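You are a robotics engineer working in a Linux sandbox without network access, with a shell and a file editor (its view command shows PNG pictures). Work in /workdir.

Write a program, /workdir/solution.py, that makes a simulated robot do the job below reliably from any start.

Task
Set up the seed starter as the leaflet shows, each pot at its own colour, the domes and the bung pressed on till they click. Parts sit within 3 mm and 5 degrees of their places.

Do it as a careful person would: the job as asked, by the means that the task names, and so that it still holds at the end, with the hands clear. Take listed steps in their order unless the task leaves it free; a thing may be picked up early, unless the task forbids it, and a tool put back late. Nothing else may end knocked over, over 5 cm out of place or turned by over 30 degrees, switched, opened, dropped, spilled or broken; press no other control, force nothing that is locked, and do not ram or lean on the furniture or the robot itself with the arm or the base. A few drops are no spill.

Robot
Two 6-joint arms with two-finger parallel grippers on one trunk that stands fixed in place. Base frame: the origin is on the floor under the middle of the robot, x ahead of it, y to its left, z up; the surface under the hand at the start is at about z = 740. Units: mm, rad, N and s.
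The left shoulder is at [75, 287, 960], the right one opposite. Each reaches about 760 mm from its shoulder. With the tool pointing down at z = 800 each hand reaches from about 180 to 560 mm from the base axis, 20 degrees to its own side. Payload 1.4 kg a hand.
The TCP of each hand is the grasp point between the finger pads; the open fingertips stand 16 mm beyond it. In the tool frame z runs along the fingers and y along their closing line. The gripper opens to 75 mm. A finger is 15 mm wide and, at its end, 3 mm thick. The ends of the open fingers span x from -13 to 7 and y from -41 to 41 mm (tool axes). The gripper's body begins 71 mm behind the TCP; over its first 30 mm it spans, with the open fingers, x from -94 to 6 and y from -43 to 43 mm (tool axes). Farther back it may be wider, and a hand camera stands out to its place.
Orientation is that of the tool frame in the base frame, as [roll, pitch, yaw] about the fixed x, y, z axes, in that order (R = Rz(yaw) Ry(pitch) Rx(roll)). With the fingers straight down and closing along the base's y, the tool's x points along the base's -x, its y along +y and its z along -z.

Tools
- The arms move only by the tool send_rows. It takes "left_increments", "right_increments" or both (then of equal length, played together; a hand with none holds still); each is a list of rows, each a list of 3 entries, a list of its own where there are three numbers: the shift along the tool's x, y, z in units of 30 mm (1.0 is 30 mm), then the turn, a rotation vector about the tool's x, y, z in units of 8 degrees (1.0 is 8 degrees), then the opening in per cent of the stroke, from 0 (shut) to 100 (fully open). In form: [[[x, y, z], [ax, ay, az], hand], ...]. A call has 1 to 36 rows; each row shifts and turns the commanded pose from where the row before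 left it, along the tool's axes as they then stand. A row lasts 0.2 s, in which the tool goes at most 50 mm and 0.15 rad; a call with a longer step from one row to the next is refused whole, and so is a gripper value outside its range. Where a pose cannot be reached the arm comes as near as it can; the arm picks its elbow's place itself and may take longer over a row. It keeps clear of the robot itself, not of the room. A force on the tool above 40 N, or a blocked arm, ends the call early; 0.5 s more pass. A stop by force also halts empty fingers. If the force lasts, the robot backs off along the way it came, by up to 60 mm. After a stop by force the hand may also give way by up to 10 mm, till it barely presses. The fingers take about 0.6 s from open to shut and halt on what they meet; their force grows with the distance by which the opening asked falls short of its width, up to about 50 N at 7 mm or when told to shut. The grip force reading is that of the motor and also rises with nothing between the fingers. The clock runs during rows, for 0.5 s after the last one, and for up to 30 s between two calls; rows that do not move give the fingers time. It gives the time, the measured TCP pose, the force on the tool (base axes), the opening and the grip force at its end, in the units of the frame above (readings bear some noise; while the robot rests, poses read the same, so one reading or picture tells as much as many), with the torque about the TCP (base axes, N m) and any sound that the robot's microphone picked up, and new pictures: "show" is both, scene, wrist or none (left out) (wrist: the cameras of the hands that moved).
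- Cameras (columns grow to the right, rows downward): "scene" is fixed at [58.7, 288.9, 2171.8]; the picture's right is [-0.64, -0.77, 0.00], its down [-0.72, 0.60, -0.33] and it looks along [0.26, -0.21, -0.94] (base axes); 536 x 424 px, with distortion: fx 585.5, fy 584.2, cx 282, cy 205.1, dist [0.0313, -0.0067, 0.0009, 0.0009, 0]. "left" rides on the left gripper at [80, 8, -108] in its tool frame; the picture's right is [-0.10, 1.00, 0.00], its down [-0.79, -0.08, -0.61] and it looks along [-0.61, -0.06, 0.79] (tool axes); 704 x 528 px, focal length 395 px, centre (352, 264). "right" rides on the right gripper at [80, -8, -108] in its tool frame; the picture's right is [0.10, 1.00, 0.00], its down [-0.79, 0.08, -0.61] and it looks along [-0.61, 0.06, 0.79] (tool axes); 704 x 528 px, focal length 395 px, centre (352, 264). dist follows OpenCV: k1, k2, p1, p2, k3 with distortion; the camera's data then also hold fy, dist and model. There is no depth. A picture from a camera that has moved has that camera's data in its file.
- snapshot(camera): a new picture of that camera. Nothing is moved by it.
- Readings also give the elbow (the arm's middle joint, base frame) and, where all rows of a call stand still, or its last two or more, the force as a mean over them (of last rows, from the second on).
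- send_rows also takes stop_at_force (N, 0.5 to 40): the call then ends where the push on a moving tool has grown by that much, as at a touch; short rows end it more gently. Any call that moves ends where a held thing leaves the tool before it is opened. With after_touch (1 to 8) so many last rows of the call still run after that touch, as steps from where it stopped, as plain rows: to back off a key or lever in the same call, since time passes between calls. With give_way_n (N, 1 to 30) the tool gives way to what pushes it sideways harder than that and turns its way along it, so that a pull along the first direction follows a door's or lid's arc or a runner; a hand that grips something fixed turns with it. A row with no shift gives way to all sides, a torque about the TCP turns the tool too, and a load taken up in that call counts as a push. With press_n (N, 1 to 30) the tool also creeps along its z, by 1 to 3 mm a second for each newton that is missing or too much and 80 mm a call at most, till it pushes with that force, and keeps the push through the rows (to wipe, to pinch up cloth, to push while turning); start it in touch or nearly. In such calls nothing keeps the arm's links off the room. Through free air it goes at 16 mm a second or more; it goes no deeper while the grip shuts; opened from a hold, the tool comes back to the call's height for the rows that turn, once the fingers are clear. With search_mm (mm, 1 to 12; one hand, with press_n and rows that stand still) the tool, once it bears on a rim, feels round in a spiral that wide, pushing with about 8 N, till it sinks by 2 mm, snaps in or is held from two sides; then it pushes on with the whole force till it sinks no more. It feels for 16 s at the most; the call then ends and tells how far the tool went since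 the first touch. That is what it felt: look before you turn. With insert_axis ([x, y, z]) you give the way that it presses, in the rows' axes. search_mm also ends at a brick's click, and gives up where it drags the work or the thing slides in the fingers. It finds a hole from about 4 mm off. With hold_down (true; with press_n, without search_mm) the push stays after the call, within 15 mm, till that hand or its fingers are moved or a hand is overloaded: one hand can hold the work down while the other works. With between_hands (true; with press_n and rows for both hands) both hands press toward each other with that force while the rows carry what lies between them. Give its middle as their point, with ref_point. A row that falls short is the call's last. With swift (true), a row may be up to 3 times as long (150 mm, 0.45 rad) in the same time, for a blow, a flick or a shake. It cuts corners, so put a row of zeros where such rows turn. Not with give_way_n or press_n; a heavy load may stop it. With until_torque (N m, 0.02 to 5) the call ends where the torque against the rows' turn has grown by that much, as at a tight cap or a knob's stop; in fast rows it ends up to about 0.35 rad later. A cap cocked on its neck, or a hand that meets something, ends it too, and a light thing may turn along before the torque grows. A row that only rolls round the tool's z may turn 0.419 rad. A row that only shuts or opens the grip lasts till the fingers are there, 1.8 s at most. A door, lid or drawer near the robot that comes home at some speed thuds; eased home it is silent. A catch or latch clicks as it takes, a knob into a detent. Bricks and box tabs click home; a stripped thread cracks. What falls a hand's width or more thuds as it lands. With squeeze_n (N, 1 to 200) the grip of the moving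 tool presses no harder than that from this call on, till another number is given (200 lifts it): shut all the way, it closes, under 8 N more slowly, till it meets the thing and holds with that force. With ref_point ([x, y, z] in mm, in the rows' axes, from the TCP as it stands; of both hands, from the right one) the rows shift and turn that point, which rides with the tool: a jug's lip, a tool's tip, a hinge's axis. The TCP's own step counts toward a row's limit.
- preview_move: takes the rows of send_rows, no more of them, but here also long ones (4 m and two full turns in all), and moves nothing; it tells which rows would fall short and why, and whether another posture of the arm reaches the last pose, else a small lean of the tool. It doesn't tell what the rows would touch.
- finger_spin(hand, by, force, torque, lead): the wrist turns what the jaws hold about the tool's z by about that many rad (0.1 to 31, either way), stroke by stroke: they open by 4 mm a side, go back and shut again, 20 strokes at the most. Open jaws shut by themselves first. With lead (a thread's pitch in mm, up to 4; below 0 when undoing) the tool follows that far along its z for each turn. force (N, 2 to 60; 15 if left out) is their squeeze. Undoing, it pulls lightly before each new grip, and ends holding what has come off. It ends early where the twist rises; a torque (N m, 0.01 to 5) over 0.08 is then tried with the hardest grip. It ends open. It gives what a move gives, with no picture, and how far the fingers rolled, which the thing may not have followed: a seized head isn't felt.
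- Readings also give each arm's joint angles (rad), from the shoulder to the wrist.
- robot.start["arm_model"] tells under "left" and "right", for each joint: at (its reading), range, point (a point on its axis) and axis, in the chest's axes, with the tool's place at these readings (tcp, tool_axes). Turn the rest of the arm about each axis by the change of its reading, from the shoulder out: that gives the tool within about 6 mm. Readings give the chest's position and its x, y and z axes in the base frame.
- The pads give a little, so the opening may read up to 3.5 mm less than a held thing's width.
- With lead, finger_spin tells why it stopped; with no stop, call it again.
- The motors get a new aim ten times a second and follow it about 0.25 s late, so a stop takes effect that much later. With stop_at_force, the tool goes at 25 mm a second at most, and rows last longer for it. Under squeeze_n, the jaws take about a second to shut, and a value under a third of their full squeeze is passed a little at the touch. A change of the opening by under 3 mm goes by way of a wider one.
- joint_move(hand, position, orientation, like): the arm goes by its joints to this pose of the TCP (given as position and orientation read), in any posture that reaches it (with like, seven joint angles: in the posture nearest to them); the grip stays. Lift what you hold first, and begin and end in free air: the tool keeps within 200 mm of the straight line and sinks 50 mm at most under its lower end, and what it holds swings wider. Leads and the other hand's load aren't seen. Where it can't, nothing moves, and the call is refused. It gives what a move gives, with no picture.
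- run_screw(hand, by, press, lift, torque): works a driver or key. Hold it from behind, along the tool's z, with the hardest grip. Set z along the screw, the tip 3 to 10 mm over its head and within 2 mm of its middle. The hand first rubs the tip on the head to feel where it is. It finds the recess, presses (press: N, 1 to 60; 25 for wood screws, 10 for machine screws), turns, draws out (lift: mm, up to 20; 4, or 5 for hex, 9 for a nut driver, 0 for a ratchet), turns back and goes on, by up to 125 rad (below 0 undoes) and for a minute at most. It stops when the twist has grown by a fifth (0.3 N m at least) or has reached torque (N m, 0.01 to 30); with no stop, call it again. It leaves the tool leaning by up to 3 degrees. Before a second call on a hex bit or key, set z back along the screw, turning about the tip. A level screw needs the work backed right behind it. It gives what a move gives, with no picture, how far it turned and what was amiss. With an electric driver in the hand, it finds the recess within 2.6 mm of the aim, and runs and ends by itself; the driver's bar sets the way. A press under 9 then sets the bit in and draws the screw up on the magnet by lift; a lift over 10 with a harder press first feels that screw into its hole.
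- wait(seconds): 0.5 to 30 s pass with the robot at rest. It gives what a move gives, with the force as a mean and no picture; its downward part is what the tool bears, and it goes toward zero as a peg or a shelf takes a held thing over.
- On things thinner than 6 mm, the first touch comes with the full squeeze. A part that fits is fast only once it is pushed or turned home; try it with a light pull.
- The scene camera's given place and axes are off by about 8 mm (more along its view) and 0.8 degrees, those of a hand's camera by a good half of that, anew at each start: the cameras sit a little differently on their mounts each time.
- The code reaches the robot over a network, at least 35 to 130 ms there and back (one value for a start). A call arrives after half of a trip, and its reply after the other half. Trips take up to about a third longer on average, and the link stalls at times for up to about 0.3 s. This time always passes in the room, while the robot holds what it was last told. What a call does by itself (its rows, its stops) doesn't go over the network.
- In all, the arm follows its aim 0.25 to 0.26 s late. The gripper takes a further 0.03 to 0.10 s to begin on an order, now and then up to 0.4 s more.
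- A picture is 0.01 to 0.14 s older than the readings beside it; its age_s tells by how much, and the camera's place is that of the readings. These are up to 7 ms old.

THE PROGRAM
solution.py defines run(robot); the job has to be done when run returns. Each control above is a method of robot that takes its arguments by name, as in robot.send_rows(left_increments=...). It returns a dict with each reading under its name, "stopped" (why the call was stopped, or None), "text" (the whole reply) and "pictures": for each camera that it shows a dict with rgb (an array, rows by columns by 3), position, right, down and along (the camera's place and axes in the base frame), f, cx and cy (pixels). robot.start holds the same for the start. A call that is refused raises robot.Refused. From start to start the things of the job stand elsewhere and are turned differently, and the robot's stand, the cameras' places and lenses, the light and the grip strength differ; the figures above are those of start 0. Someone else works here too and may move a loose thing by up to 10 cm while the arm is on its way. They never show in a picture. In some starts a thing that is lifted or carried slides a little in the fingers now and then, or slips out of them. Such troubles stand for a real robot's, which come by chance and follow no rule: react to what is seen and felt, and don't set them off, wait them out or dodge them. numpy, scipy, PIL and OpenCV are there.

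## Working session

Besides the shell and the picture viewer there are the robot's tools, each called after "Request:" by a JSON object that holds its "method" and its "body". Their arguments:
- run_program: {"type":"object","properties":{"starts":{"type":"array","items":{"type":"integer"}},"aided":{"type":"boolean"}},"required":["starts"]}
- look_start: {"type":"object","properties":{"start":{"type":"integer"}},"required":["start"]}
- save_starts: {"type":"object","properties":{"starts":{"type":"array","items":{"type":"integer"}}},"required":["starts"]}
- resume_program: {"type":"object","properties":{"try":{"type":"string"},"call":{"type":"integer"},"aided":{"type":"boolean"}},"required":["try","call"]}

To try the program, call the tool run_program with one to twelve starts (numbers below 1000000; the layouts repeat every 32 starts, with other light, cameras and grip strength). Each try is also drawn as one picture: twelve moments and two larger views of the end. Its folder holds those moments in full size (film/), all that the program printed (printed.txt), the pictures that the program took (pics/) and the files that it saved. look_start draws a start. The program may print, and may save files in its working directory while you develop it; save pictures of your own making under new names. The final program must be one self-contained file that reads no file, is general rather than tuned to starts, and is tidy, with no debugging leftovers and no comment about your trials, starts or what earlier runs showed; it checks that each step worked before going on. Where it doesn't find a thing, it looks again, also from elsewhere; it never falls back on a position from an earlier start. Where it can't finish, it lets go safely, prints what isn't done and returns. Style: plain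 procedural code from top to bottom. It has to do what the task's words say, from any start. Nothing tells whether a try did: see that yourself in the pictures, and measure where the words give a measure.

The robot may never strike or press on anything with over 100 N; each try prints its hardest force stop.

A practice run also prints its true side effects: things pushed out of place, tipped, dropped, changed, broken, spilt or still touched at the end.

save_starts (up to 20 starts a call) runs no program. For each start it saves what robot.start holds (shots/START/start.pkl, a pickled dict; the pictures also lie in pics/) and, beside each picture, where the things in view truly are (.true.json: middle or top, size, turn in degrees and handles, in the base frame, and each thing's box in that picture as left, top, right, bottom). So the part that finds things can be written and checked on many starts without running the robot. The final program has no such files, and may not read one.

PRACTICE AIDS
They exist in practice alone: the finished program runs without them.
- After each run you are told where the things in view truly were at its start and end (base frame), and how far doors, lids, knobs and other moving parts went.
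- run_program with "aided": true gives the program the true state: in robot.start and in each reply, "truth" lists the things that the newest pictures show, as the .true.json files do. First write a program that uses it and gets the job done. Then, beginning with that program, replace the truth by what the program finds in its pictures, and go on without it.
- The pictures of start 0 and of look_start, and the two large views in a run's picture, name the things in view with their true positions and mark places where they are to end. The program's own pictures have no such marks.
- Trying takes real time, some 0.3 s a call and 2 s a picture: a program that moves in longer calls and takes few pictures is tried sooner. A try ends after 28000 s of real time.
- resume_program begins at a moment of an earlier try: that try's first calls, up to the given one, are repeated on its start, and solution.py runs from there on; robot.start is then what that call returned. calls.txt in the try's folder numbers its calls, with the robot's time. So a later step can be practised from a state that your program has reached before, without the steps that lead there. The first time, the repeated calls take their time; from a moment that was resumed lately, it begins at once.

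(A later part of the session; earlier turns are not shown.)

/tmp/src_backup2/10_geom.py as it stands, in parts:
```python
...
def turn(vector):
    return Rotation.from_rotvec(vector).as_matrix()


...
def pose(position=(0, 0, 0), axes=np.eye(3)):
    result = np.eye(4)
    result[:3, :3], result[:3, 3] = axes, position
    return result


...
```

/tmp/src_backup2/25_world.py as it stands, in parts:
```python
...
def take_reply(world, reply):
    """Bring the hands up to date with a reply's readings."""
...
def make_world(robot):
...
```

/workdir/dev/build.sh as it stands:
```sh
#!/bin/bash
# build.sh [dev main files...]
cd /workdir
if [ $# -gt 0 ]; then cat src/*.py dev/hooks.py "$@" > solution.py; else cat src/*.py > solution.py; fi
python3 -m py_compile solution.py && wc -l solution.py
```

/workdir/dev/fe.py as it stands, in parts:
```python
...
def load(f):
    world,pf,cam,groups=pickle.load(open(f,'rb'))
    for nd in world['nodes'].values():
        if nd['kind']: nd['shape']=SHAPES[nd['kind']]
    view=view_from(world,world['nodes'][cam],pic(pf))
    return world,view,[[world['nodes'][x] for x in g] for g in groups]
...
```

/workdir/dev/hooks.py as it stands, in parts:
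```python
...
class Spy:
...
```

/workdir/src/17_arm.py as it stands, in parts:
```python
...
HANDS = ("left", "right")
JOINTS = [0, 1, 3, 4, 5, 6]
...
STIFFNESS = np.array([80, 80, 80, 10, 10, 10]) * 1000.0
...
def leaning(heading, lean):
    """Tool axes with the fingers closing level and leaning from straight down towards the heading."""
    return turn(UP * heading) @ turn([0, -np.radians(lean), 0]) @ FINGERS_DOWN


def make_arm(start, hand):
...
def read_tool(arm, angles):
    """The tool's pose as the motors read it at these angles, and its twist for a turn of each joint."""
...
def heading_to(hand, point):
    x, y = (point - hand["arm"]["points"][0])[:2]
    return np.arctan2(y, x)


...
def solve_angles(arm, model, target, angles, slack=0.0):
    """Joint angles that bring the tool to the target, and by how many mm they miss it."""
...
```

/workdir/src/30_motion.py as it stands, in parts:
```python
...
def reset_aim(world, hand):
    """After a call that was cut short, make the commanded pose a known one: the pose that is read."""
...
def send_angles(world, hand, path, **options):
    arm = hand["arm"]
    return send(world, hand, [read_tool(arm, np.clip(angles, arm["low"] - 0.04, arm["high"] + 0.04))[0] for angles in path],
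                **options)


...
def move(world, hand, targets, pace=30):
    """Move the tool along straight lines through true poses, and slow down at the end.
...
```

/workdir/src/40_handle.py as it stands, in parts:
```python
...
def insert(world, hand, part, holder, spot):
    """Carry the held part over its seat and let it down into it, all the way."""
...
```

```bash
cd /workdir && cat > dev/a10.py <<'E'
exec(open('/workdir/dev/fe.py').read())
d=sys.argv[1]; h=sys.argv[2]; n=int(d.split('start')[1])
log=pickle.load(open(d+'/log.pkl','rb')); st=pickle.load(open(f'shots/{n}/start.pkl','rb')); arm=make_arm(st,h)
aim=None; qa=None; rows_out=[]
for i,(nm,k,r) in enumerate(log):
    reading=pose(r[h+'_position'],Rotation.from_euler('xyz',r[h+'_orientation']).as_matrix()); q=np.array(r[h+'_joint angles'])[JOINTS]
    q=solve_angles(arm,read_tool,reading,q,slack=.3)[0]*1
    qj=np.array(r[h+'_joint angles'])[JOINTS]
    if nm=='joint_move' and k['hand']==h: aim=pose(k['position'],Rotation.from_euler('xyz',k['orientation']).as_matrix())
    elif aim is not None and k.get(h+'_increments'):
        for s,a,g in k[h+'_increments']: aim=aim@pose((np.array(s)*30).round(1),turn(np.radians((np.array(a)*8).round(2))))
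    else: continue
    prev=qa; qa=solve_angles(arm,read_tool,aim,q,slack=.3)[0]
    J=read_tool(arm,q)[1]; W=np.r_[r[h+'_force'],np.array(r[h+'_wrist_torque'])*1000]
    lagF=-(J.T@W)/STIFFNESS
    if prev is not None and int(sys.argv[3])<=i<=int(sys.argv[4]): print(i,len(k.get(h+'_increments',[])),'e %.2f'%qj[2],'cmd',((qa-prev)*1000)[1:4].round(),'lag',((qa-q)*1000)[1:4].round(),'lagF',(lagF*1000)[1:4].round(),'diff',((lagF-qa+q)*1000)[1:4].round(),'q-qj',((q-qj)*1000)[1:4].round())
E
python3 dev/a10.py runs/026_start2 right 135 200
```

```text
135 9 e 0.77 cmd [-78.  17. 442.] lag [ 22. -23.  21.] lagF [ -16.  -26. -188.] diff [ -38.   -4. -209.] q-qj [ 2. -4.  1.]
136 7 e 0.77 cmd [  2.  26. -40.] lag [18. -1. -6.] lagF [ -0.  -6. -62.] diff [-18.  -5. -56.] q-qj [ 1. -1. -0.]
137 5 e 0.78 cmd [-52.   1.   6.] lag [-19.  -6.  -0.] lagF [  3.  12. 108.] diff [ 22.  19. 109.] q-qj [-0. -1.  0.]
138 4 e 0.79 cmd [45.  7. -0.] lag [16. -7.  5.] lagF [  5.  -1. -34.] diff [-11.   5. -40.] q-qj [ 2. -2.  1.]
139 4 e 0.79 cmd [-49.   9.  14.] lag [-27.  -0.  10.] lagF [-10.  -8. -24.] diff [ 17.  -7. -35.] q-qj [ 0.  0. -1.]
140 4 e 0.79 cmd [27. -0.  5.] lag [-1. -1. 11.] lagF [ 6.  8. 47.] diff [ 7.  9. 36.] q-qj [-1.  1. -1.]
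141 4 e 0.79 cmd [  1.   0. -47.] lag [-0. -4. -6.] lagF [  2.  -3. -42.] diff [  3.   1. -36.] q-qj [-0. -0. -1.]
142 4 e 0.78 cmd [-39.   4.  23.] lag [-26.  10.  -4.] lagF [  9.  21. 165.] diff [ 36.  11. 169.] q-qj [ 1. -3.  1.]
143 5 e 0.78 cmd [ 3. -8.  3.] lag [-19.   1.   1.] lagF [  7.  18. 140.] diff [ 27.  17. 139.] q-qj [ 1.  0. -1.]
144 4 e 0.78 cmd [ 42.  -0. -18.] lag [11.  2. -6.] lagF [  -2.  -15. -132.] diff [ -13.  -17. -126.] q-qj [-2.  5. -3.]
145 4 e 0.78 cmd [-34.  -7.  28.] lag [-20.  -3.  11.] lagF [  1.  13. 125.] diff [ 21.  16. 114.] q-qj [ 2. -2.  2.]
146 4 e 0.79 cmd [18.  5.  4.] lag [-1. -9. 10.] lagF [-11. -12. -67.] diff [-10.  -3. -77.] q-qj [ 3. -4.  1.]
147 5 e 0.79 cmd [ -2.  14. -12.] lag [-3.  6. -3.] lagF [12. 15. 85.] diff [15.  8. 88.] q-qj [ 2. -3.  2.]
148 10 e 0.79 cmd [ 2. -4. 17.] lag [-1.  1. -1.] lagF [ -18.  -31. -219.] diff [ -17.  -32. -218.] q-qj [ 2. -2.  1.]
149 4 e 0.78 cmd [ 25.   2. -35.] lag [ -1.  21. -21.] lagF [ -19.  -26. -173.] diff [ -18.  -47. -152.] q-qj [ 4. -5.  3.]
150 5 e 0.77 cmd [-42. -16.   0.] lag [-27.  -1.  -4.] lagF [-4. -3. -3.] diff [22. -2.  1.] q-qj [-3.  5. -3.]
151 4 e 0.80 cmd [57. -4.  7.] lag [ 25. -22.  11.] lagF [12.  9. 26.] diff [-13.  31.  14.] q-qj [ 1. -1.  1.]
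152 5 e 0.79 cmd [-68.  23.   6.] lag [-25.   2.  -2.] lagF [  8.  27. 224.] diff [ 33.  25. 226.] q-qj [ 0.  2. -1.]
153 5 e 0.80 cmd [ -3.  -3. -15.] lag [-20.  -3.  -6.] lagF [ -7.  -5. -14.] diff [13. -2. -9.] q-qj [-1.  1. -2.]
154 6 e 0.81 cmd [46.  2. 31.] lag [ 21. -14.  16.] lagF [ -22.  -35. -239.] diff [ -43.  -21. -254.] q-qj [ 1. -0. -0.]
155 4 e 0.81 cmd [-22.  15. -50.] lag [ -2.   5. -25.] lagF [ -12.  -17. -111.] diff [-10. -22. -86.] q-qj [ 2. -4.  3.]
156 13 e 1.86 cmd [-587. 1060. -617.] lag [-18.  10. -15.] lagF [ 6. 19. 94.] diff [ 24.   9. 109.] q-qj [ 1. -0.  1.]
157 4 e 1.86 cmd [18. -9. 32.] lag [-2.  2.  7.] lagF [-10. -16. -65.] diff [ -8. -17. -71.] q-qj [ 2. -1.  1.]
158 4 e 1.86 cmd [-22.  -1.  -7.] lag [-21.  -0.   2.] lagF [-6.  0. 16.] diff [15.  1. 14.] q-qj [-0.  0. -2.]
159 4 e 1.86 cmd [ 52.  -1. -31.] lag [ 13.  -2. -12.] lagF [  1.  -4. -29.] diff [-12.  -2. -17.] q-qj [ 1.  0. -1.]
160 6 e 1.86 cmd [-13.   1.  -9.] lag [  1.  -0. -13.] lagF [ -2.  -5. -29.] diff [ -3.  -5. -16.] q-qj [-1.  0.  1.]
161 4 e 1.86 cmd [-23.   0.  12.] lag [-21.   1.  -0.] lagF [ -8.  -6. -11.] diff [ 12.  -7. -11.] q-qj [ 1. -0. -2.]
162 4 e 1.86 cmd [ -4.  -1. -13.] lag [-19.   1.  -7.] lagF [-4. 14. 88.] diff [15. 13. 95.] q-qj [ 1. -1. -2.]
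163 4 e 1.86 cmd [-23.  -0.  62.] lag [-16.  -1.  15.] lagF [-2.  6. 43.] diff [14.  7. 28.] q-qj [-1.  2. -2.]
164 4 e 1.86 cmd [ 62.  -1. -59.] lag [ 9. -4. -3.] lagF [ 1.  4. 14.] diff [-8.  8. 18.] q-qj [ 1. -1. -0.]
165 5 e 1.86 cmd [-52.   5.  31.] lag [-21.   3.  11.] lagF [-8.  3. 38.] diff [13. -0. 28.] q-qj [ 0. -1.  1.]
166 6 e 1.86 cmd [ 21.  -2. -27.] lag [-2.  1. -7.] lagF [ 2.  4. 18.] diff [ 4.  3. 25.] q-qj [ 0. -1.  2.]
167 4 e 1.86 cmd [-21.   1.  46.] lag [-20.  -0.  16.] lagF [-5.  5. 41.] diff [14.  5. 24.] q-qj [ 1.  1. -1.]
168 8 e 1.86 cmd [ -7.  -0. -32.] lag [-17.  -1.  -5.] lagF [ 1. 10. 49.] diff [18. 10. 54.] q-qj [ 0.  1. -2.]
169 5 e 1.86 cmd [17.  0. 30.] lag [-1.  0. 12.] lagF [ 4. 13. 68.] diff [ 4. 13. 56.] q-qj [1. 0. 1.]
170 4 e 1.86 cmd [  0.   0. -12.] lag [-1. -1.  1.] lagF [1. 2. 8.] diff [2. 3. 7.] q-qj [-0.  1. -1.]
171 4 e 1.86 cmd [ 41.  -0. -43.] lag [ 14.  -1. -17.] lagF [ -5.  -8. -40.] diff [-18.  -7. -24.] q-qj [ 1. -0. -0.]
172 4 e 1.86 cmd [-42.   2.  17.] lag [-19.   0.  -1.] lagF [-5.  1. 17.] diff [13.  1. 19.] q-qj [0. 2. 0.]
173 5 e 1.87 cmd [42. -1. 26.] lag [10. -4.  8.] lagF [-2.  1.  7.] diff [-12.   5.  -2.] q-qj [ 2. -1. -1.]
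174 6 e 1.87 cmd [-61.   5. -28.] lag [-21.   2. -11.] lagF [-2.  6. 39.] diff [20.  4. 51.] q-qj [ 1. -0.  0.]
175 7 e 1.87 cmd [46. -1. 31.] lag [13. -4. 10.] lagF [  0.  -4. -20.] diff [-12.   0. -30.] q-qj [ 0.  1. -2.]
176 4 e 1.87 cmd [-38.   3. -27.] lag [-16.   1. -12.] lagF [-3.  3. 22.] diff [13.  2. 35.] q-qj [-0.  1. -1.]
177 11 e 0.67 cmd [  671. -1209.  1002.] lag [ 12. -13.  14.] lagF [ -25.  -33. -222.] diff [ -37.  -20. -235.] q-qj [ 1. -1. -1.]
178 7 e 0.68 cmd [-13.  14. -13.] lag [  1. -10.   5.] lagF [ -14.  -19. -129.] diff [ -15.   -9. -134.] q-qj [-4.  7. -4.]
179 12 e 0.69 cmd [ 4.  2. -0.] lag [ -1. -17.   9.] lagF [ -17.  -25. -170.] diff [ -16.   -8. -179.] q-qj [ 1. -2.  1.]
180 5 e 0.70 cmd [-26.  18.  -9.] lag [-22.  -1.   1.] lagF [ 13.  31. 261.] diff [ 35.  31. 260.] q-qj [ 4. -7.  2.]
181 6 e 0.66 cmd [ 19. -28.  -4.] lag [ 3.  9. -1.] lagF [ 7. 12. 92.] diff [ 4.  2. 93.] q-qj [ 2. -3.  1.]
182 4 e 0.67 cmd [17. -6. 32.] lag [ 17. -14.  22.] lagF [ -2.  -9. -81.] diff [ -19.    6. -103.] q-qj [-2.  5. -4.]
183 13 e 0.65 cmd [-15. -12. -18.] lag [ 1. -7.  3.] lagF [ -3.  -3. -20.] diff [ -5.   3. -23.] q-qj [-1.  2. -1.]
184 4 e 0.66 cmd [32.  4. -1.] lag [10. -2. -2.] lagF [ -17.  -29. -226.] diff [ -28.  -27. -224.] q-qj [ 2. -2.  2.]
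185 4 e 0.67 cmd [-41.   4.  22.] lag [-16.  -9.   9.] lagF [ 17.  27. 203.] diff [ 33.  36. 194.] q-qj [ 1.  0. -1.]
186 4 e 0.66 cmd [-19.   8.   7.] lag [-31.   7.   2.] lagF [-13. -15. -99.] diff [  18.  -22. -101.] q-qj [ 3. -3.  3.]
187 5 e 0.66 cmd [52. -3. -5.] lag [13. -3.  0.] lagF [  1.  -2. -35.] diff [-12.   1. -35.] q-qj [-2.  4. -2.]
188 6 e 0.63 cmd [-12. -43.   2.] lag [  1. -10.   6.] lagF [ 13.  20. 151.] diff [ 11.  29. 145.] q-qj [-0.  1. -1.]
189 4 e 0.64 cmd [-1.  9. 28.] lag [-3. -8. 19.] lagF [ 2.  4. 33.] diff [ 5. 12. 15.] q-qj [ 3. -4.  2.]
190 5 e 0.62 cmd [  1.  12. -51.] lag [ -7.  25. -18.] lagF [ 0. -0. -4.] diff [  7. -25.  14.] q-qj [ 3. -6.  2.]
191 4 e 0.62 cmd [  4. -20.  29.] lag [-5.  7. -3.] lagF [ -7. -11. -83.] diff [ -2. -18. -80.] q-qj [ 2. -4.  2.]
192 4 e 0.64 cmd [ 30.  -3. -15.] lag [ 10. -26.  14.] lagF [ 15.  26. 203.] diff [  5.  52. 190.] q-qj [-1.  1. -1.]
193 6 e 0.64 cmd [-57.  24.  23.] lag [-14.   3.  -2.] lagF [ 11.  19. 153.] diff [ 25.  16. 155.] q-qj [-1.  2. -1.]
194 8 e 0.64 cmd [ 41.  -6. -13.] lag [16. -3. -6.] lagF [ -2.  -9. -90.] diff [-18.  -6. -84.] q-qj [ 1. -0. -0.]
195 4 e 0.62 cmd [ 12.   3. -23.] lag [ 10.  11. -11.] lagF [ 8.  7. 35.] diff [-2. -4. 46.] q-qj [-1.  3. -1.]
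196 5 e 0.62 cmd [-40. -13.  40.] lag [-19.   2.   5.] lagF [-4.  1. 38.] diff [15. -1. 32.] q-qj [ 2. -4.  2.]
197 4 e 0.59 cmd [ 17. -18.  -7.] lag [ 1. 18. -9.] lagF [ -14.  -20. -148.] diff [ -15.  -38. -139.] q-qj [1. 1. 0.]
```

```bash
cd /workdir && cat > dev/e18.py <<'E'
def learn_aim(*a): pass
def run(robot):
    robot = Spy(robot); world = make_world(robot); rng = np.random.default_rng(1); N = world["nodes"]
    hand = N["right"]; arm = hand["arm"]; reset_aim(world, hand)
    move(world, N["left"], [pose((270, 450, 970), leaning(0.5, 5))])
    p = np.array([520, -40, 900.]); move(world, hand, [pose(p, leaning(heading_to(hand, p), 16))]); qc = hand["angles"].copy(); print(qc * 1000)
    def q(): return ((np.array(world["reply"]["right_joint angles"])[JOINTS] - qc) * 1000).round().astype(int)[1:4]
    S = np.eye(6)[1]; W = np.eye(6)[3]; at = qc
    for D, nm in ((S, "shoulder"), (W, "wrist")):
      for n in (2, 6, 20):
        for s in (1, -1, 1, -1):
            goal = qc + s * .04 * D
            send_angles(world, hand, [at + (goal - at) * (i + 1) / n for i in range(n)]); at = goal; a = q()
            send_angles(world, hand, [goal] * 8); print(nm, "rows", n, s, a, "then", q())
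      for s in (1, -1, 1, -1):
        goal = qc + s * .04 * D; T = read_tool(arm, goal)[0]
        take_reply(world, robot.joint_move(hand="right", position=T[:3, 3].tolist(), orientation=Rotation.from_matrix(T[:3, :3]).as_euler("xyz").tolist(), like=np.insert(goal, 2, 0).tolist())); hand["aim"] = T; at = goal; a = q()
        send_angles(world, hand, [goal] * 8); print(nm, "joint_move", s, a, "then", q())
E
dev/build.sh dev/e18.py
```

```text
1506 solution.py
```

Request:
{"method": "run_program", "body": {"starts": [5]}}

```text
start 5: the program ran to its end; ended at 147 s after 67 calls; force stops 0; side effects: none; picture: runs/027_start5/film.png
truly, at the start (base frame, mm): seed starter trough middle [552.0, 67.0, 768.0], turned -92.0 degrees; water level float middle [450.0, -185.0, 787.0], turned -90.0 degrees; seed starter deck middle [592.0, 369.0, 762.0], turned -90.0 degrees; purple starter pot middle [468.0, 279.0, 772.0], turned -90.0 degrees; compost block middle [535.0, -145.0, 782.0], turned -90.0 degrees; orange starter pot middle [468.0, 459.0, 772.0], turned -90.0 degrees; compost block middle [535.0, -230.0, 782.0], turned -40.0 degrees; blue starter pot middle [468.0, 369.0, 772.0], turned -90.0 degrees; compost block middle [535.0, -315.0, 782.0], turned 10.0 degrees; seedling dome middle [623.0, -145.0, 780.0], turned -90.0 degrees; seedling dome middle [623.0, -230.0, 780.0], turned -90.0 degrees; seedling dome middle [623.0, -315.0, 780.0], turned -90.0 degrees; filler bung middle [450.0, -275.0, 761.0], turned -90.0 degrees; seed dome board middle [535.0, -230.0, 747.0], turned -90.0 degrees
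truly, at the end (base frame, mm): seed starter trough middle [552.0, 67.0, 768.0], turned -92.0 degrees; water level float middle [450.0, -185.0, 787.0], turned -90.0 degrees; seed starter deck middle [592.0, 369.0, 762.0], turned -90.0 degrees; purple starter pot middle [468.0, 279.0, 772.0], turned -90.0 degrees; orange starter pot middle [468.0, 459.0, 772.0], turned -90.0 degrees; compost block middle [535.0, -230.0, 782.0], turned -40.0 degrees; blue starter pot middle [468.0, 369.0, 772.0], turned -90.0 degrees; compost block middle [535.0, -315.0, 782.0], turned 10.0 degrees; seedling dome middle [623.0, -145.0, 780.0], turned -90.0 degrees; seedling dome middle [623.0, -230.0, 780.0], turned -90.0 degrees; seedling dome middle [623.0, -315.0, 780.0], turned -90.0 degrees; filler bung middle [450.0, -275.0, 761.0], turned -90.0 degrees; seed dome board middle [535.0, -230.0, 747.0], turned -90.0 degrees; seed starter leaflet middle [791.0, 3.0, 873.0], turned -92.0 degrees; orange t-shirt middle [271.0, 611.0, 751.0], its own corners (two of the hem, then the upper outer ends) [[390.0, 635.0, 753.0], [388.0, 570.0, 749.0], [302.0, 541.0, 749.0], [303.0, 684.0, 751.0]], the middle of its top edge [396.0, 614.0, 748.0], 27% lying open; seed pot board middle [540.0, 369.0, 744.0], turned -90.0 degrees
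[ 514.9 1054.2  509.8 1245.6 1577.8   -1.5]
shoulder rows 2 1 [26 12 -2] then [26 15 -2]
shoulder rows 2 -1 [-16   8   0] then [-16   8   0]
shoulder rows 2 1 [ 11  28 -17] then [ 11  28 -17]
shoulder rows 2 -1 [-10  -9   4] then [-28   8   0]
shoulder rows 6 1 [ 16  28 -19] then [ 16  28 -17]
shoulder rows 6 -1 [-26  -6   0] then [-28   5  -2]
shoulder rows 6 1 [32  0  0] then [33  1  0]
shoulder rows 6 -1 [-23  12  -2] then [-24  12  -2]
shoulder rows 20 1 [33 -2  2] then [33 -2  2]
shoulder rows 20 -1 [-28   3  -3] then [-29   3  -5]
shoulder rows 20 1 [35 -2  2] then [35  0  2]
shoulder rows 20 -1 [-29  10  -5] then [-29  12  -5]
shoulder joint_move 1 [ 12  17 -14] then [ 14  17 -12]
shoulder joint_move -1 [-14   5  -2] then [-23   8  -2]
shoulder joint_move 1 [25  1 -7] then [23  1 -7]
shoulder joint_move -1 [-16   3   0] then [-17   1   0]
wrist rows 2 1 [-24  15  28] then [-24  15  28]
wrist rows 2 -1 [ -5  -4 -24] then [ -5  -6 -24]
wrist rows 2 1 [-3 -7 42] then [ 0 -7 46]
wrist rows 2 -1 [  2  10 -42] then [  2  12 -43]
wrist rows 6 1 [-7  7 25] then [-7  7 25]
wrist rows 6 -1 [  5   7 -42] then [  5   7 -42]
wrist rows 6 1 [-16  21  25] then [-16  21  25]
wrist rows 6 -1 [  9   1 -38] then [  9   5 -38]
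wrist rows 20 1 [-7 22 30] then [-7 21 28]
wrist rows 20 -1 [  5   7 -43] then [  5   8 -43]
wrist rows 20 1 [-2 26 18] then [-2 26 18]
wrist rows 20 -1 [  5   8 -43] then [  5   8 -43]
wrist joint_move 1 [-2  5 32] then [ 0  5 32]
wrist joint_move -1 [  0   5 -35] then [ -2   7 -36]
wrist joint_move 1 [ 0  5 33] then [ -2 -11  40]
wrist joint_move -1 [  5   1 -36] then [  4   5 -38]
```

```bash
cd /workdir && cat > dev/a11.py <<'E'
exec(open('/workdir/dev/fe.py').read())
for d in sys.argv[1:]:
  n=int(d.split('start')[1]); log=pickle.load(open(d+'/log.pkl','rb')); st=pickle.load(open(f'shots/{n}/start.pkl','rb'))
  for h in HANDS:
    arm=make_arm(st,h); aim=pose(st[h+'_position'],Rotation.from_euler('xyz',st[h+'_orientation']).as_matrix()); q0=np.array(st[h+'_joint angles'])[JOINTS]; D=[]
    for i,(nm,k,r) in enumerate(log):
        q=np.array(r[h+'_joint angles'])[JOINTS]
        if nm=='joint_move' and k['hand']==h: aim=pose(k['position'],Rotation.from_euler('xyz',k['orientation']).as_matrix())
        elif k.get(h+'_increments'):
            A=[aim]
            for s,a,g in k[h+'_increments']: A.append(A[-1]@pose((np.array(s)*30).round(1),turn(np.radians((np.array(a)*8).round(2)))))
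            aim=A[-1]
            if len(A)>4 and not r['stopped'] and q[2]>.9:
                Q=np.array([solve_angles(arm,read_tool,a,q,slack=.3)[0] for a in A[-4:]]); dq=np.diff(Q,axis=0)
                ok=(abs(np.sign(dq).sum(0))==3)&(abs(dq.sum(0))>.01)&((q-q0)*np.sign(dq[-1])>.015)
                D.append((np.sign(dq[-1])*ok,Q[-1]-q,-read_tool(arm,q)[1][2],r[h+'_opening']))
        q0=q
    way,lag,lev,op=map(np.array,zip(*D)); deck=(abs(op-15.5)<1)&(h=='left')
    s=f'{d[-6:]} {h:5s}'
    for j in range(6):
        m=(way[:,j]!=0)&~deck; X=np.c_[way[m,j],np.ones(m.sum())]; c=np.linalg.lstsq(X,lag[m,j]*1000,rcond=None)[0]
        s+=f' | j{j} n{m.sum():3d} f{c[0]:5.1f} c{c[1]:5.1f} sd{np.std(lag[m,j]*1000-X@c):4.1f}'
    print(s)
E
python3 dev/a11.py runs/020_start0 runs/020_start2 runs/020_start3
```

```text
Traceback (most recent call last):
  File "/workdir/dev/a11.py", line 7, in <module>
    q=np.array(r[h+'_joint angles'])[JOINTS]
               ~^^^^^^^^^^^^^^^^^^^
KeyError: 'left_joint angles'
```

```bash
cd /workdir && sed -i "s/^        q=np.array(r\[h+'_joint angles'\])\[JOINTS\]/        if nm=='snapshot': continue\n&/" dev/a11.py && python3 dev/a11.py runs/020_start0 runs/020_start2 runs/020_start3
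```

```text
start0 left  | j0 n  1 f  1.9 c -1.9 sd 0.0 | j1 n 13 f 16.7 c -2.1 sd 3.0 | j2 n 11 f  9.9 c -0.2 sd 3.7 | j3 n 16 f  9.6 c  0.5 sd 3.9 | j4 n  1 f  4.9 c -4.9 sd 0.0 | j5 n  1 f  4.6 c -4.6 sd 0.0
start0 right | j0 n  1 f  1.1 c  1.1 sd 0.0 | j1 n 33 f 17.1 c -2.4 sd 2.5 | j2 n 25 f 11.6 c -1.9 sd 4.3 | j3 n 34 f  8.5 c -1.6 sd 5.5 | j4 n  4 f  3.3 c -3.3 sd 4.0 | j5 n  7 f  8.2 c  0.2 sd 2.1
start2 left  | j0 n  1 f  2.3 c  2.3 sd 0.0 | j1 n 13 f 17.4 c -1.2 sd 2.7 | j2 n 10 f  7.3 c -1.5 sd 5.8 | j3 n 15 f  5.8 c -3.4 sd 3.9 | j4 n  1 f  5.6 c  5.6 sd 0.0 | j5 n  8 f  8.6 c  0.1 sd 2.5
start2 right | j0 n  1 f  1.1 c  1.1 sd 0.0 | j1 n 10 f 16.9 c -3.0 sd 2.4 | j2 n  8 f 10.5 c -1.7 sd 3.7 | j3 n  9 f 11.4 c  0.2 sd 4.8 | j4 n  1 f  5.1 c  5.1 sd 0.0 | j5 n  2 f  3.5 c  3.5 sd 2.3
start3 left  | j0 n  0 f  0.0 c  0.0 sd nan | j1 n 13 f 16.7 c -3.3 sd 2.8 | j2 n 11 f 10.8 c -2.4 sd 4.1 | j3 n 16 f  9.8 c  1.6 sd 4.5 | j4 n  1 f  3.6 c  3.6 sd 0.0 | j5 n  5 f  8.1 c -0.7 sd 1.3
start3 right | j0 n  1 f  2.5 c  2.5 sd 0.0 | j1 n 35 f 17.6 c -1.7 sd 4.0 | j2 n 30 f 10.1 c -3.8 sd 6.4 | j3 n 39 f  7.0 c -1.5 sd 6.3 | j4 n  0 f  0.0 c  0.0 sd nan | j5 n  2 f  2.9 c  2.9 sd 0.0
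numpy/_core/_methods.py:222: RuntimeWarning: Degrees of freedom <= 0 for slice
  ret = _var(a, axis=axis, dtype=dtype, out=out, ddof=ddof,
numpy/_core/_methods.py:180: RuntimeWarning: invalid value encountered in divide
  arrmean = um.true_divide(arrmean, div, out=arrmean,
numpy/_core/_methods.py:214: RuntimeWarning: invalid value encountered in scalar divide
  ret = ret.dtype.type(ret / rcount)
```

```bash
cd /workdir; ls; ls src dev runs; wc -l src/*; cat dev/build.sh
```

```text
__pycache__
dev
pics
runs
shots
solution.py
src
start0
dev:
a1.py
a10.py
a11.py
a2.py
a3.py
a4.py
a5.py
a6.py
a7.py
a8.py
a9.py
build.sh
cal1.py
cal2.pkl
cal2.py
cal3.py
cams.pkl
col.py
crop.py
e1.py
e10.py
e11.py
e12.py
e13.py
e14.py
e15.py
e16.py
e17.py
e18.py
e2.py
e3.py
e4.py
e5.py
e6.py
e7.py
e8.py
e9.py
fe.py
fe1.py
fing0.py
fing1.py
fing2.py
hooks.py
kin.py
lg.py
lg2.py
lib0.py
m.png
m2.png
mos.py
mounts.pkl
ov.py
pix.py
replay.py
scenes0.png
scenes1.png
scenes2.png
scenes3.png
shapes_p.py
sheet.py
t1.py
t2.py
t3.py
trace.py
util.py
vis.py

runs:
002_start1
004_start0
005_start5
006_start5
007_start5
008_start5
009_start5
010_start5
011_start5
012_start5
012_start6
012_start7
013_start5
014_start5
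015_start5
016_start5
017_start5
017_start8
018_start5
019_start5
020_start0
020_start1
020_start2
020_start3
021_start3
022_start2
023_start5
024_start5
025_start5
026_start2
027_start5

src:
10_geom.py
12_parts.py
15_grip.py
17_arm.py
20_vision.py
25_world.py
30_motion.py
35_look.py
40_handle.py
50_main.py
  182 src/10_geom.py
   56 src/12_parts.py
   33 src/15_grip.py
   93 src/17_arm.py
  141 src/20_vision.py
  288 src/25_world.py
  178 src/30_motion.py
  135 src/35_look.py
  240 src/40_handle.py
   75 src/50_main.py
 1421 total
#!/bin/bash
# build.sh [dev main files...]
cd /workdir
if [ $# -gt 0 ]; then cat src/*.py dev/hooks.py "$@" > solution.py; else cat src/*.py > solution.py; fi
python3 -m py_compile solution.py && wc -l solution.py
```

```bash
cd /workdir; cat src/10_geom* src/12_parts* src/15_grip* src/17_arm*
```

```text
from itertools import product

import cv2
import numpy as np
from scipy.spatial import ConvexHull
from scipy.spatial.transform import Rotation


class Trouble(Exception):
    """A step did not go as it should."""


def check(condition, complaint):
    if not condition:
        raise Trouble(complaint)


# ---------------------------------------------------------------- poses

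UP = np.array([0.0, 0.0, 1.0])


def turn(vector):
    return Rotation.from_rotvec(vector).as_matrix()


def turn_of(matrix):
    return Rotation.from_matrix(matrix).as_rotvec()


def pose(position=(0, 0, 0), axes=np.eye(3)):
    result = np.eye(4)
    result[:3, :3], result[:3, 3] = axes, position
    return result


def upright(position, yaw=0.0):
    return pose(position, turn(UP * yaw))


def carry(frame, points):
    return np.asarray(points, float) @ frame[:3, :3].T + frame[:3, 3]


def shifted(frame, shift):
    return pose(frame[:3, 3] + shift, frame[:3, :3])


def twisted(frame, twist, pivot):
    """The frame turned about a pivot by twist[3:] and shifted by twist[:3]."""
    axes = turn(twist[3:])
    return pose(pivot + axes @ (frame[:3, 3] - pivot) + twist[:3], axes @ frame[:3, :3])


def twist_between(a, b):
    return np.r_[b[:3, 3] - a[:3, 3], turn_of(b[:3, :3] @ a[:3, :3].T)]


def yaw_of(frame):
    return np.arctan2(frame[1, 0] - frame[0, 1], frame[0, 0] + frame[1, 1])


def lean_of(frame):
    return np.degrees(np.arccos(np.clip(frame[2, 2], -1, 1)))


def unit(vectors):
    return vectors / (np.linalg.norm(vectors, axis=-1, keepdims=True) + 1e-12)


def soft_step(x):
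    return 0.5 + 0.5 * np.tanh(x)


inv = np.linalg.inv
norm = np.linalg.norm

# ---------------------------------------------------------------- shapes


def rim(radius, z, half, at):
    """Points and outward normals round a circle, or along the sides of a rounded rectangle."""
    if not any(half):
        angle = np.linspace(0, 2 * np.pi, max(24, int(radius * 2.6)), endpoint=False)
        out = np.c_[np.cos(angle), np.sin(angle), 0 * angle]
        return out * radius + [*at, z], out
    points, normals = [], []
    for axis in (0, 1):
        count = max(2, int(half[1 - axis] / 2))
        for side in (-1, 1):
            line = np.zeros((count, 3))
            line[:, axis] = side * (half[axis] + radius)
            line[:, 1 - axis] = half[1 - axis] * (2 * np.arange(count) + 1 - count) / count
            points.append(line + [*at, z])
            normals.append(np.tile(np.eye(3)[axis] * side, (count, 1)))
    return np.vstack(points), np.vstack(normals)


def hull(points):
    planes = ConvexHull(points).equations
    centre = (points.min(0) + points.max(0)) / 2
    return {"planes": planes[np.unique(planes.round(3), axis=0, return_index=True)[1]],
            "centre": centre, "reach": norm(points - centre, axis=1).max()}


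def solid(colour, profile, half=(0, 0), at=(0, 0), clear=False):
    """A convex body: a (radius, z) profile swept round an axis or round a rectangle."""
    profile = np.array(profile, float)
    step = unit(np.diff(profile, axis=0))
    slopes = np.vstack([[0, -1], np.c_[step[:, 1], -step[:, 0]], [0, 1]])
    points, across, below, above = [], [], [], []
    for i, (radius, z) in enumerate(profile):
        ring, out = rim(radius, z, half, at)
        points.append(ring)
        across.append(out)
        below.append(out * slopes[i, 0] + UP * slopes[i, 1])
        above.append(out * slopes[i + 1, 0] + UP * slopes[i + 1, 1])
    angle = (np.arange(16) + 0.5) * np.pi / 8
    out = np.c_[np.cos(angle), np.sin(angle)]
    corners = np.vstack([np.c_[np.sign(out) * half + out * r + at, np.full(16, z)] for r, z in profile])
    return {"colour": colour, "profile": profile, "slopes": slopes, "half": half, "at": at, "clear": clear,
            "points": np.vstack(points), "along": np.cross(UP, np.vstack(across)),
            "below": np.vstack(below), "above": np.vstack(above), **hull(corners)}


def mark(colour, radius, z, side, half=(0, 0), at=(0, 0), halves=(True, True), sunk=False):
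    """An edge within a thing's outline, on its near or far half or both. The colour lies on the
    given side of it: "out" from the axis, "in" towards it, "below" or "above"."""
    points, out = rim(radius, z, half, at)
    away = {"out": -out, "in": out, "below": 0 * out + UP, "above": 0 * out - UP}[side]
    return {"colour": colour, "points": points, "along": np.cross(UP, out), "out": out, "away": away,
            "halves": halves, "sunk": sunk}


def solid_outline(body, eye):
    """Points of a body's outline as seen from the eye, with its direction and outward normal there."""
    to_eye = eye - body["points"]
    edge = (to_eye * body["below"]).sum(1) * (to_eye * body["above"]).sum(1) < 0
    points, along = [body["points"][edge]], [body["along"][edge]]
    away = [unit(body["below"][edge] + body["above"][edge])]
    signs = [(1, 1), (1, -1), (-1, 1), (-1, -1)] if any(body["half"]) else [(0, 0)]
    for (r0, z0), (r1, z1), (nr, nz) in zip(body["profile"], body["profile"][1:], body["slopes"][1:]):
        count = max(1, int(np.hypot(r1 - r0, z1 - z0) / 2.5))
        part = (np.arange(count) + 0.5)[:, None] / count
        for sign in signs:
            centre = np.multiply(sign, body["half"]) + body["at"]
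            offset = eye[:2] - centre
            cosine = (r0 - nz * (eye[2] - z0) / nr) / (norm(offset) + 1e-9)
            for side in (-1, 1) if abs(cosine) < 1 else ():
                angle = np.arctan2(offset[1], offset[0]) + side * np.arccos(cosine)
                out = np.array([np.cos(angle), np.sin(angle), 0])
                if (out[:2] * sign >= 0).all():
                    line = out * (r1 - r0) + UP * (z1 - z0)
                    points.append(np.r_[centre, z0] + out * r0 + part * line)
                    along.append(np.tile(unit(line), (count, 1)))
                    away.append(np.tile(out * nr + UP * nz, (count, 1)))
    return np.vstack(points), np.vstack(along), np.vstack(away)


def mark_outline(edge, eye):
    facing = (unit(eye - edge["points"]) * edge["out"]).sum(1)
    if all(edge["halves"]):
        keep = np.ones(len(facing), bool)
    else:
        keep = facing > 0.15 if edge["halves"][0] else facing < -0.15
    return edge["points"][keep], edge["along"][keep], edge["away"][keep]


def ray_hits(body, eye, points):
    """Where the rays from the eye enter a body: 0 is the eye, 1 the point, infinity a miss."""
    rays = points - eye
    to_centre = body["centre"] - eye
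    near = to_centre @ to_centre - (unit(rays) @ to_centre) ** 2 < body["reach"] ** 2
    result = np.full(len(points), np.inf)
    if near.any():
        slope = rays[near] @ body["planes"][:, :3].T
        cross = -(body["planes"][:, :3] @ eye + body["planes"][:, 3]) / np.where(slope == 0, 1e-9, slope)
        enter = np.where(slope < 0, cross, -np.inf).max(1)
        leave = np.where(slope >= 0, cross, np.inf).min(1)
        result[near] = np.where((enter < leave) & (leave > 0), enter, np.inf)
    return result


# ---------------------------------------------------------------- the kit (mm, each part from its foot)

TABLE, BOARD = 740.0, 748.0
COLOURS = ("purple", "orange", "blue")
POT_HOLES = ((-8, 95), (-8, 29), (-8, -37))
STEM_HOLE, FILLER_HOLE = (20, -105), (-28, -105)
TROUGH_FLOOR, RING_TOP, DECK_SEAT, TROUGH_RIM, DECK_THICKNESS = 8.0, 20.3, 48.0, 56.0, 5.8
POT_SEAT, POT_FLOOR, POT_RIM, DOME_SEAT, BUNG_SEAT = DECK_THICKNESS - 30, 3.5, 48.0, 34.6, DECK_THICKNESS - 8
NEAR, FAR = (True, False), (False, True)


def pot_shape(colour):
    return [solid(colour, [(20, 0), (21, 1), (23.5, 30)]), solid(colour, [(28.3, 30), (28.3, 34.6)]),
            solid(colour, [(24.7, 34.6), (24.7, 47), (23.7, 48)]), mark("light", 21.6, 48, "out")]


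def trough_shape():
    profile = [(0.3, 0), (2.9, 1.1), (4, 3.7), (4, 52.3), (2.9, 54.9), (0.3, 56)]
    walls = [solid(None, [(0.3, 2), (0.3, 55.6)], half, np.multiply(at, side))
             for half, at in (((1.5, 133), (58, 0)), ((58, 1.5), (0, 133))) for side in (-1, 1)]
    return [solid("pale", profile, (59, 134), clear=True), mark("light", 0.3, TROUGH_RIM, "out", (56.6, 131.7), sunk=True),
            mark("light", 13, RING_TOP, "out", at=STEM_HOLE), *walls]


def deck_shape():
    half, top = (55.7, 130.7), DECK_THICKNESS
    shape = [solid(None, [(0.3, 0), (0.3, top)], half), solid("shade", [(0.3, top), (0.3, 28)], (2.8, 96), (48, 29)),
             mark("green", 0.3, top, "in", half, halves=FAR), mark("light", 0.3, top, "in", half, halves=NEAR),
             mark("shade", 0.3, 0, "above", half, halves=NEAR)]
    for at, radius in [(hole, 24.6) for hole in POT_HOLES] + [(FILLER_HOLE, 10.9), (STEM_HOLE, 5.9)]:
        shape += [mark("green", radius, top, "out", at=at, halves=NEAR),
                  mark("any", radius, top, "out", at=at, halves=FAR)]
        if radius > 8:
            shape.append(mark("any", radius, 0, "above", at=at, halves=FAR, sunk=True))
    return shape


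SHAPES = {
    "trough": trough_shape(),
    "deck": deck_shape(),
    "float": [solid("pale", [(12.6, 0), (12.6, 18.1), (11.1, 19.6)]), solid("red", [(3.9, 19.6), (3.9, 75), (1.5, 78)])],
    "block": [solid("brown", [(15.8, 0), (17.3, 1.5), (20.8, 53.3), (18.7, 56.9)])],
    "dome": [solid("teal", [(28, 4), (28, 37.1), (25, 45), (10, 49.9)], clear=True),
             solid("green", [(7.8, 49.9), (7.8, 63), (6.8, 64)]),
             mark("shade", 28.1, 0, "above", halves=NEAR), mark("shade", 27.8, 0, "above", halves=FAR),
             mark("shade", 28.1, 4, "below")],
    "bung": [solid("yellow", [(8.9, 0), (10.1, 1.5), (10.1, 8)]), solid("yellow", [(15.4, 8), (15.4, 10.9)]),
             solid("yellow", [(11.6, 10.9), (11.6, 25), (10.6, 26)])],
    **{colour: pot_shape(colour) for colour in COLOURS}}

# For each kind: half sizes along x and y, height, and the colour, height and radius of its most telling patch.
SIZES = {"trough": (63, 138, 56), "deck": (56, 131, 28), "float": (13, 13, 78), "block": (21, 21, 68),
         "dome": (28, 28, 64), "bung": (16, 16, 26), **{colour: (29, 29, 48) for colour in COLOURS}}
PATCHES = {"trough": ("pale", 35, 80), "deck": ("green", 5, 80), "float": ("red", 50, 8), "block": ("brown", 35, 20),
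           "dome": ("green", 57, 8), "bung": ("yellow", 15, 13), **{colour: (colour, 35, 26) for colour in COLOURS}}

# ---------------------------------------------------------------- the gripper (tool frame)

STROKE = 75.0
# The edge of the finger on the +y side as its camera sees it: down its back, round the tip and up its pad.
FINGER_EDGE = np.array([[6.3, 22.6, -48.1], [5.8, 7.5, -10.8], [5.8, 2.8, 15.6], [5.3, 0.4, 17.8],
                        [-7.5, -0.3, 14.7], [-54.1, 2.3, -38.3]])
FINGER_CORNER = np.array([5.8, 0.0, 16.5])


def finger_shape(side):
    """The edges of a fully open finger."""
    corners = (FINGER_EDGE + [0, STROKE / 2, 0]) * [1, side, 1]
    shape = []
    for i, count, away in ((0, 14, (0, side, 0)), (1, 10, (0, side, 0)), (3, 4, (0, -side, 0)), (4, 16, (0, -side, 0))):
        line = corners[i + 1] - corners[i]
        shape.append({"colour": "black", "points": corners[i] + np.linspace(0.15, 0.88, count)[:, None] * line,
                      "along": np.tile(unit(line), (count, 1)), "away": np.tile(away, (count, 1)),
                      "out": np.zeros((count, 3)), "halves": (True, True), "sunk": True})
    return shape


def gripper_shape(opening):
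    """The fingers and the gripper's body, a little too large, as they hide things from a camera."""
    tip = [[7, -1, 18.5], [7, 3.6, 18.5], [-8.5, -1, 16], [-8.5, 3.6, 16]]
    waist = [[7, -0.5, -10], [7, 8.5, -10], [-32, -0.5, -10], [-32, 8.5, -10]]
    root = [[7, 1, -57], [7, 29, -57], [-74, 1, -57], [-74, 29, -57], [7, 25, -46]]
    width = max(opening / 2 + 30, 50)
    pieces = [np.array([[x, y, z] for x in (-94, 8) for y in (-width, width) for z in (-240, -55)], float)]
    for side in (-1, 1):
        pieces += [(np.array(piece) + [0, opening / 2, 0]) * [1, side, 1] for piece in (tip + waist, waist + root)]
    return [{"colour": None, "clear": False, **hull(piece)} for piece in pieces]


# ---------------------------------------------------------------- the arms

HANDS = ("left", "right")
JOINTS = [0, 1, 3, 4, 5, 6]
MIDDLE_POSTURE = np.array([0, 0.75, 1.25, 1.1, 1.57, 0])
FRICTION_LAG = np.array([0.0042, 0.016, 0.009, 0.0095, 0.0085, 0.007])
JERK = np.array([0.0016, 0.0045, 0.006, 0.004, 0.0028, 0.0026])
STIFFNESS = np.array([80, 80, 80, 10, 10, 10]) * 1000.0
SHOULDER = np.eye(6)[1]
FINGERS_DOWN = np.diag([-1.0, 1.0, -1.0])


def leaning(heading, lean):
    """Tool axes with the fingers closing level and leaning from straight down towards the heading."""
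    return turn(UP * heading) @ turn([0, -np.radians(lean), 0]) @ FINGERS_DOWN


def make_arm(start, hand):
    model = start["arm_model"][hand]
    chest = pose(start["chest position"], Rotation.from_matrix(np.transpose(start["chest axes"])).as_matrix())
    limits = np.array(model["range"])[JOINTS]
    tool = pose(model["tcp"], Rotation.from_matrix(np.transpose(model["tool_axes"])).as_matrix())
    arm = {"at": np.array(model["at"])[JOINTS], "points": carry(chest, np.array(model["point"])[JOINTS]),
           "axes": unit(np.array(model["axis"])[JOINTS] @ chest[:3, :3].T), "tool": chest @ tool,
           "low": limits[:, 0] + [0.05, 0.05, 0.48, 0.05, 0.05, 0.05], "high": limits[:, 1] - 0.05,
           "errors": np.r_[np.zeros(9), np.radians([0.8, 0.3, 0.9])]}
    arm["middle"] = read_tool(arm, MIDDLE_POSTURE)[1][:3]
    return arm


def read_tool(arm, angles):
    """The tool's pose as the motors read it at these angles, and its twist for a turn of each joint."""
    chain, points, axes = np.eye(4), [], []
    for point, axis, step in zip(arm["points"], arm["axes"], turn(arm["axes"] * (angles - arm["at"])[:, None])):
        points.append(carry(chain, point))
        axes.append(chain[:3, :3] @ axis)
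        chain = chain @ pose(point - step @ point, step)
    tool = chain @ arm["tool"]
    return tool, np.vstack([np.cross(axes, tool[:3, 3] - points).T, np.transpose(axes)])


def true_tool(arm, angles):
    """The same with the arm's errors (joint zeros, a shift, sag), and the tool's twist for each of those."""
    zeros, shift, sag = arm["errors"][:6], arm["errors"][6:9], arm["errors"][9:]
    levers = -read_tool(arm, angles)[1][2, 1:4] / 500
    tool, slopes = read_tool(arm, angles + zeros + np.r_[0, sag * levers, 0, 0])
    by_error = np.hstack([slopes - np.vstack([arm["middle"], np.zeros((3, 6))]), np.eye(6)[:, :3], slopes[:, 1:4] * levers])
    return shifted(tool, shift - arm["middle"] @ zeros), slopes, by_error


def slopes_at(tool, slopes, point):
    """The twist of a point that rides on the tool for a turn of each joint."""
    return np.vstack([slopes[:3] + np.cross(slopes[3:].T, point - tool[:3, 3]).T, slopes[3:]])


def reachable(hand, target):
    """Whether the tool can stand at this pose with some bend left in the elbow."""
    angles, miss = solve_angles(hand["arm"], true_tool, target, MIDDLE_POSTURE)
    return miss < 1 and angles[2] > 0.62


def heading_to(hand, point):
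    x, y = (point - hand["arm"]["points"][0])[:2]
    return np.arctan2(y, x)


def joint_step(slopes, miss, low, high):
    """The turns of the joints, within bounds, that take away most of a miss."""
    step, free = np.zeros(6), high > low
    while free.any():
        columns = slopes[:, free]
        step[free] = np.linalg.solve(columns.T @ columns + 9 * np.eye(free.sum()), columns.T @ (miss - slopes @ (step * ~free)))
        beyond = np.maximum(low - step, step - high)
        if beyond.max() <= 1e-9:
            break
        free[beyond.argmax()] = False
        step = np.clip(step, low, high)
    return step


def solve_angles(arm, model, target, angles, slack=0.0):
    """Joint angles that bring the tool to the target, and by how many mm they miss it."""
    scale = np.array([1, 1, 1, 250, 250, 250])
    low, high = np.minimum(arm["low"] - slack, angles), np.maximum(arm["high"] + slack, angles)
    for _ in range(30):
        tool, slopes = model(arm, angles)[:2]
        miss = twist_between(tool, target) * scale
        step = joint_step(slopes * scale[:, None], miss, low - angles, high - angles)
        angles = angles + step * 0.3 / max(0.3, abs(step).max())
        if abs(step).max() < 1e-4:
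            break
    return angles, norm(miss)
```

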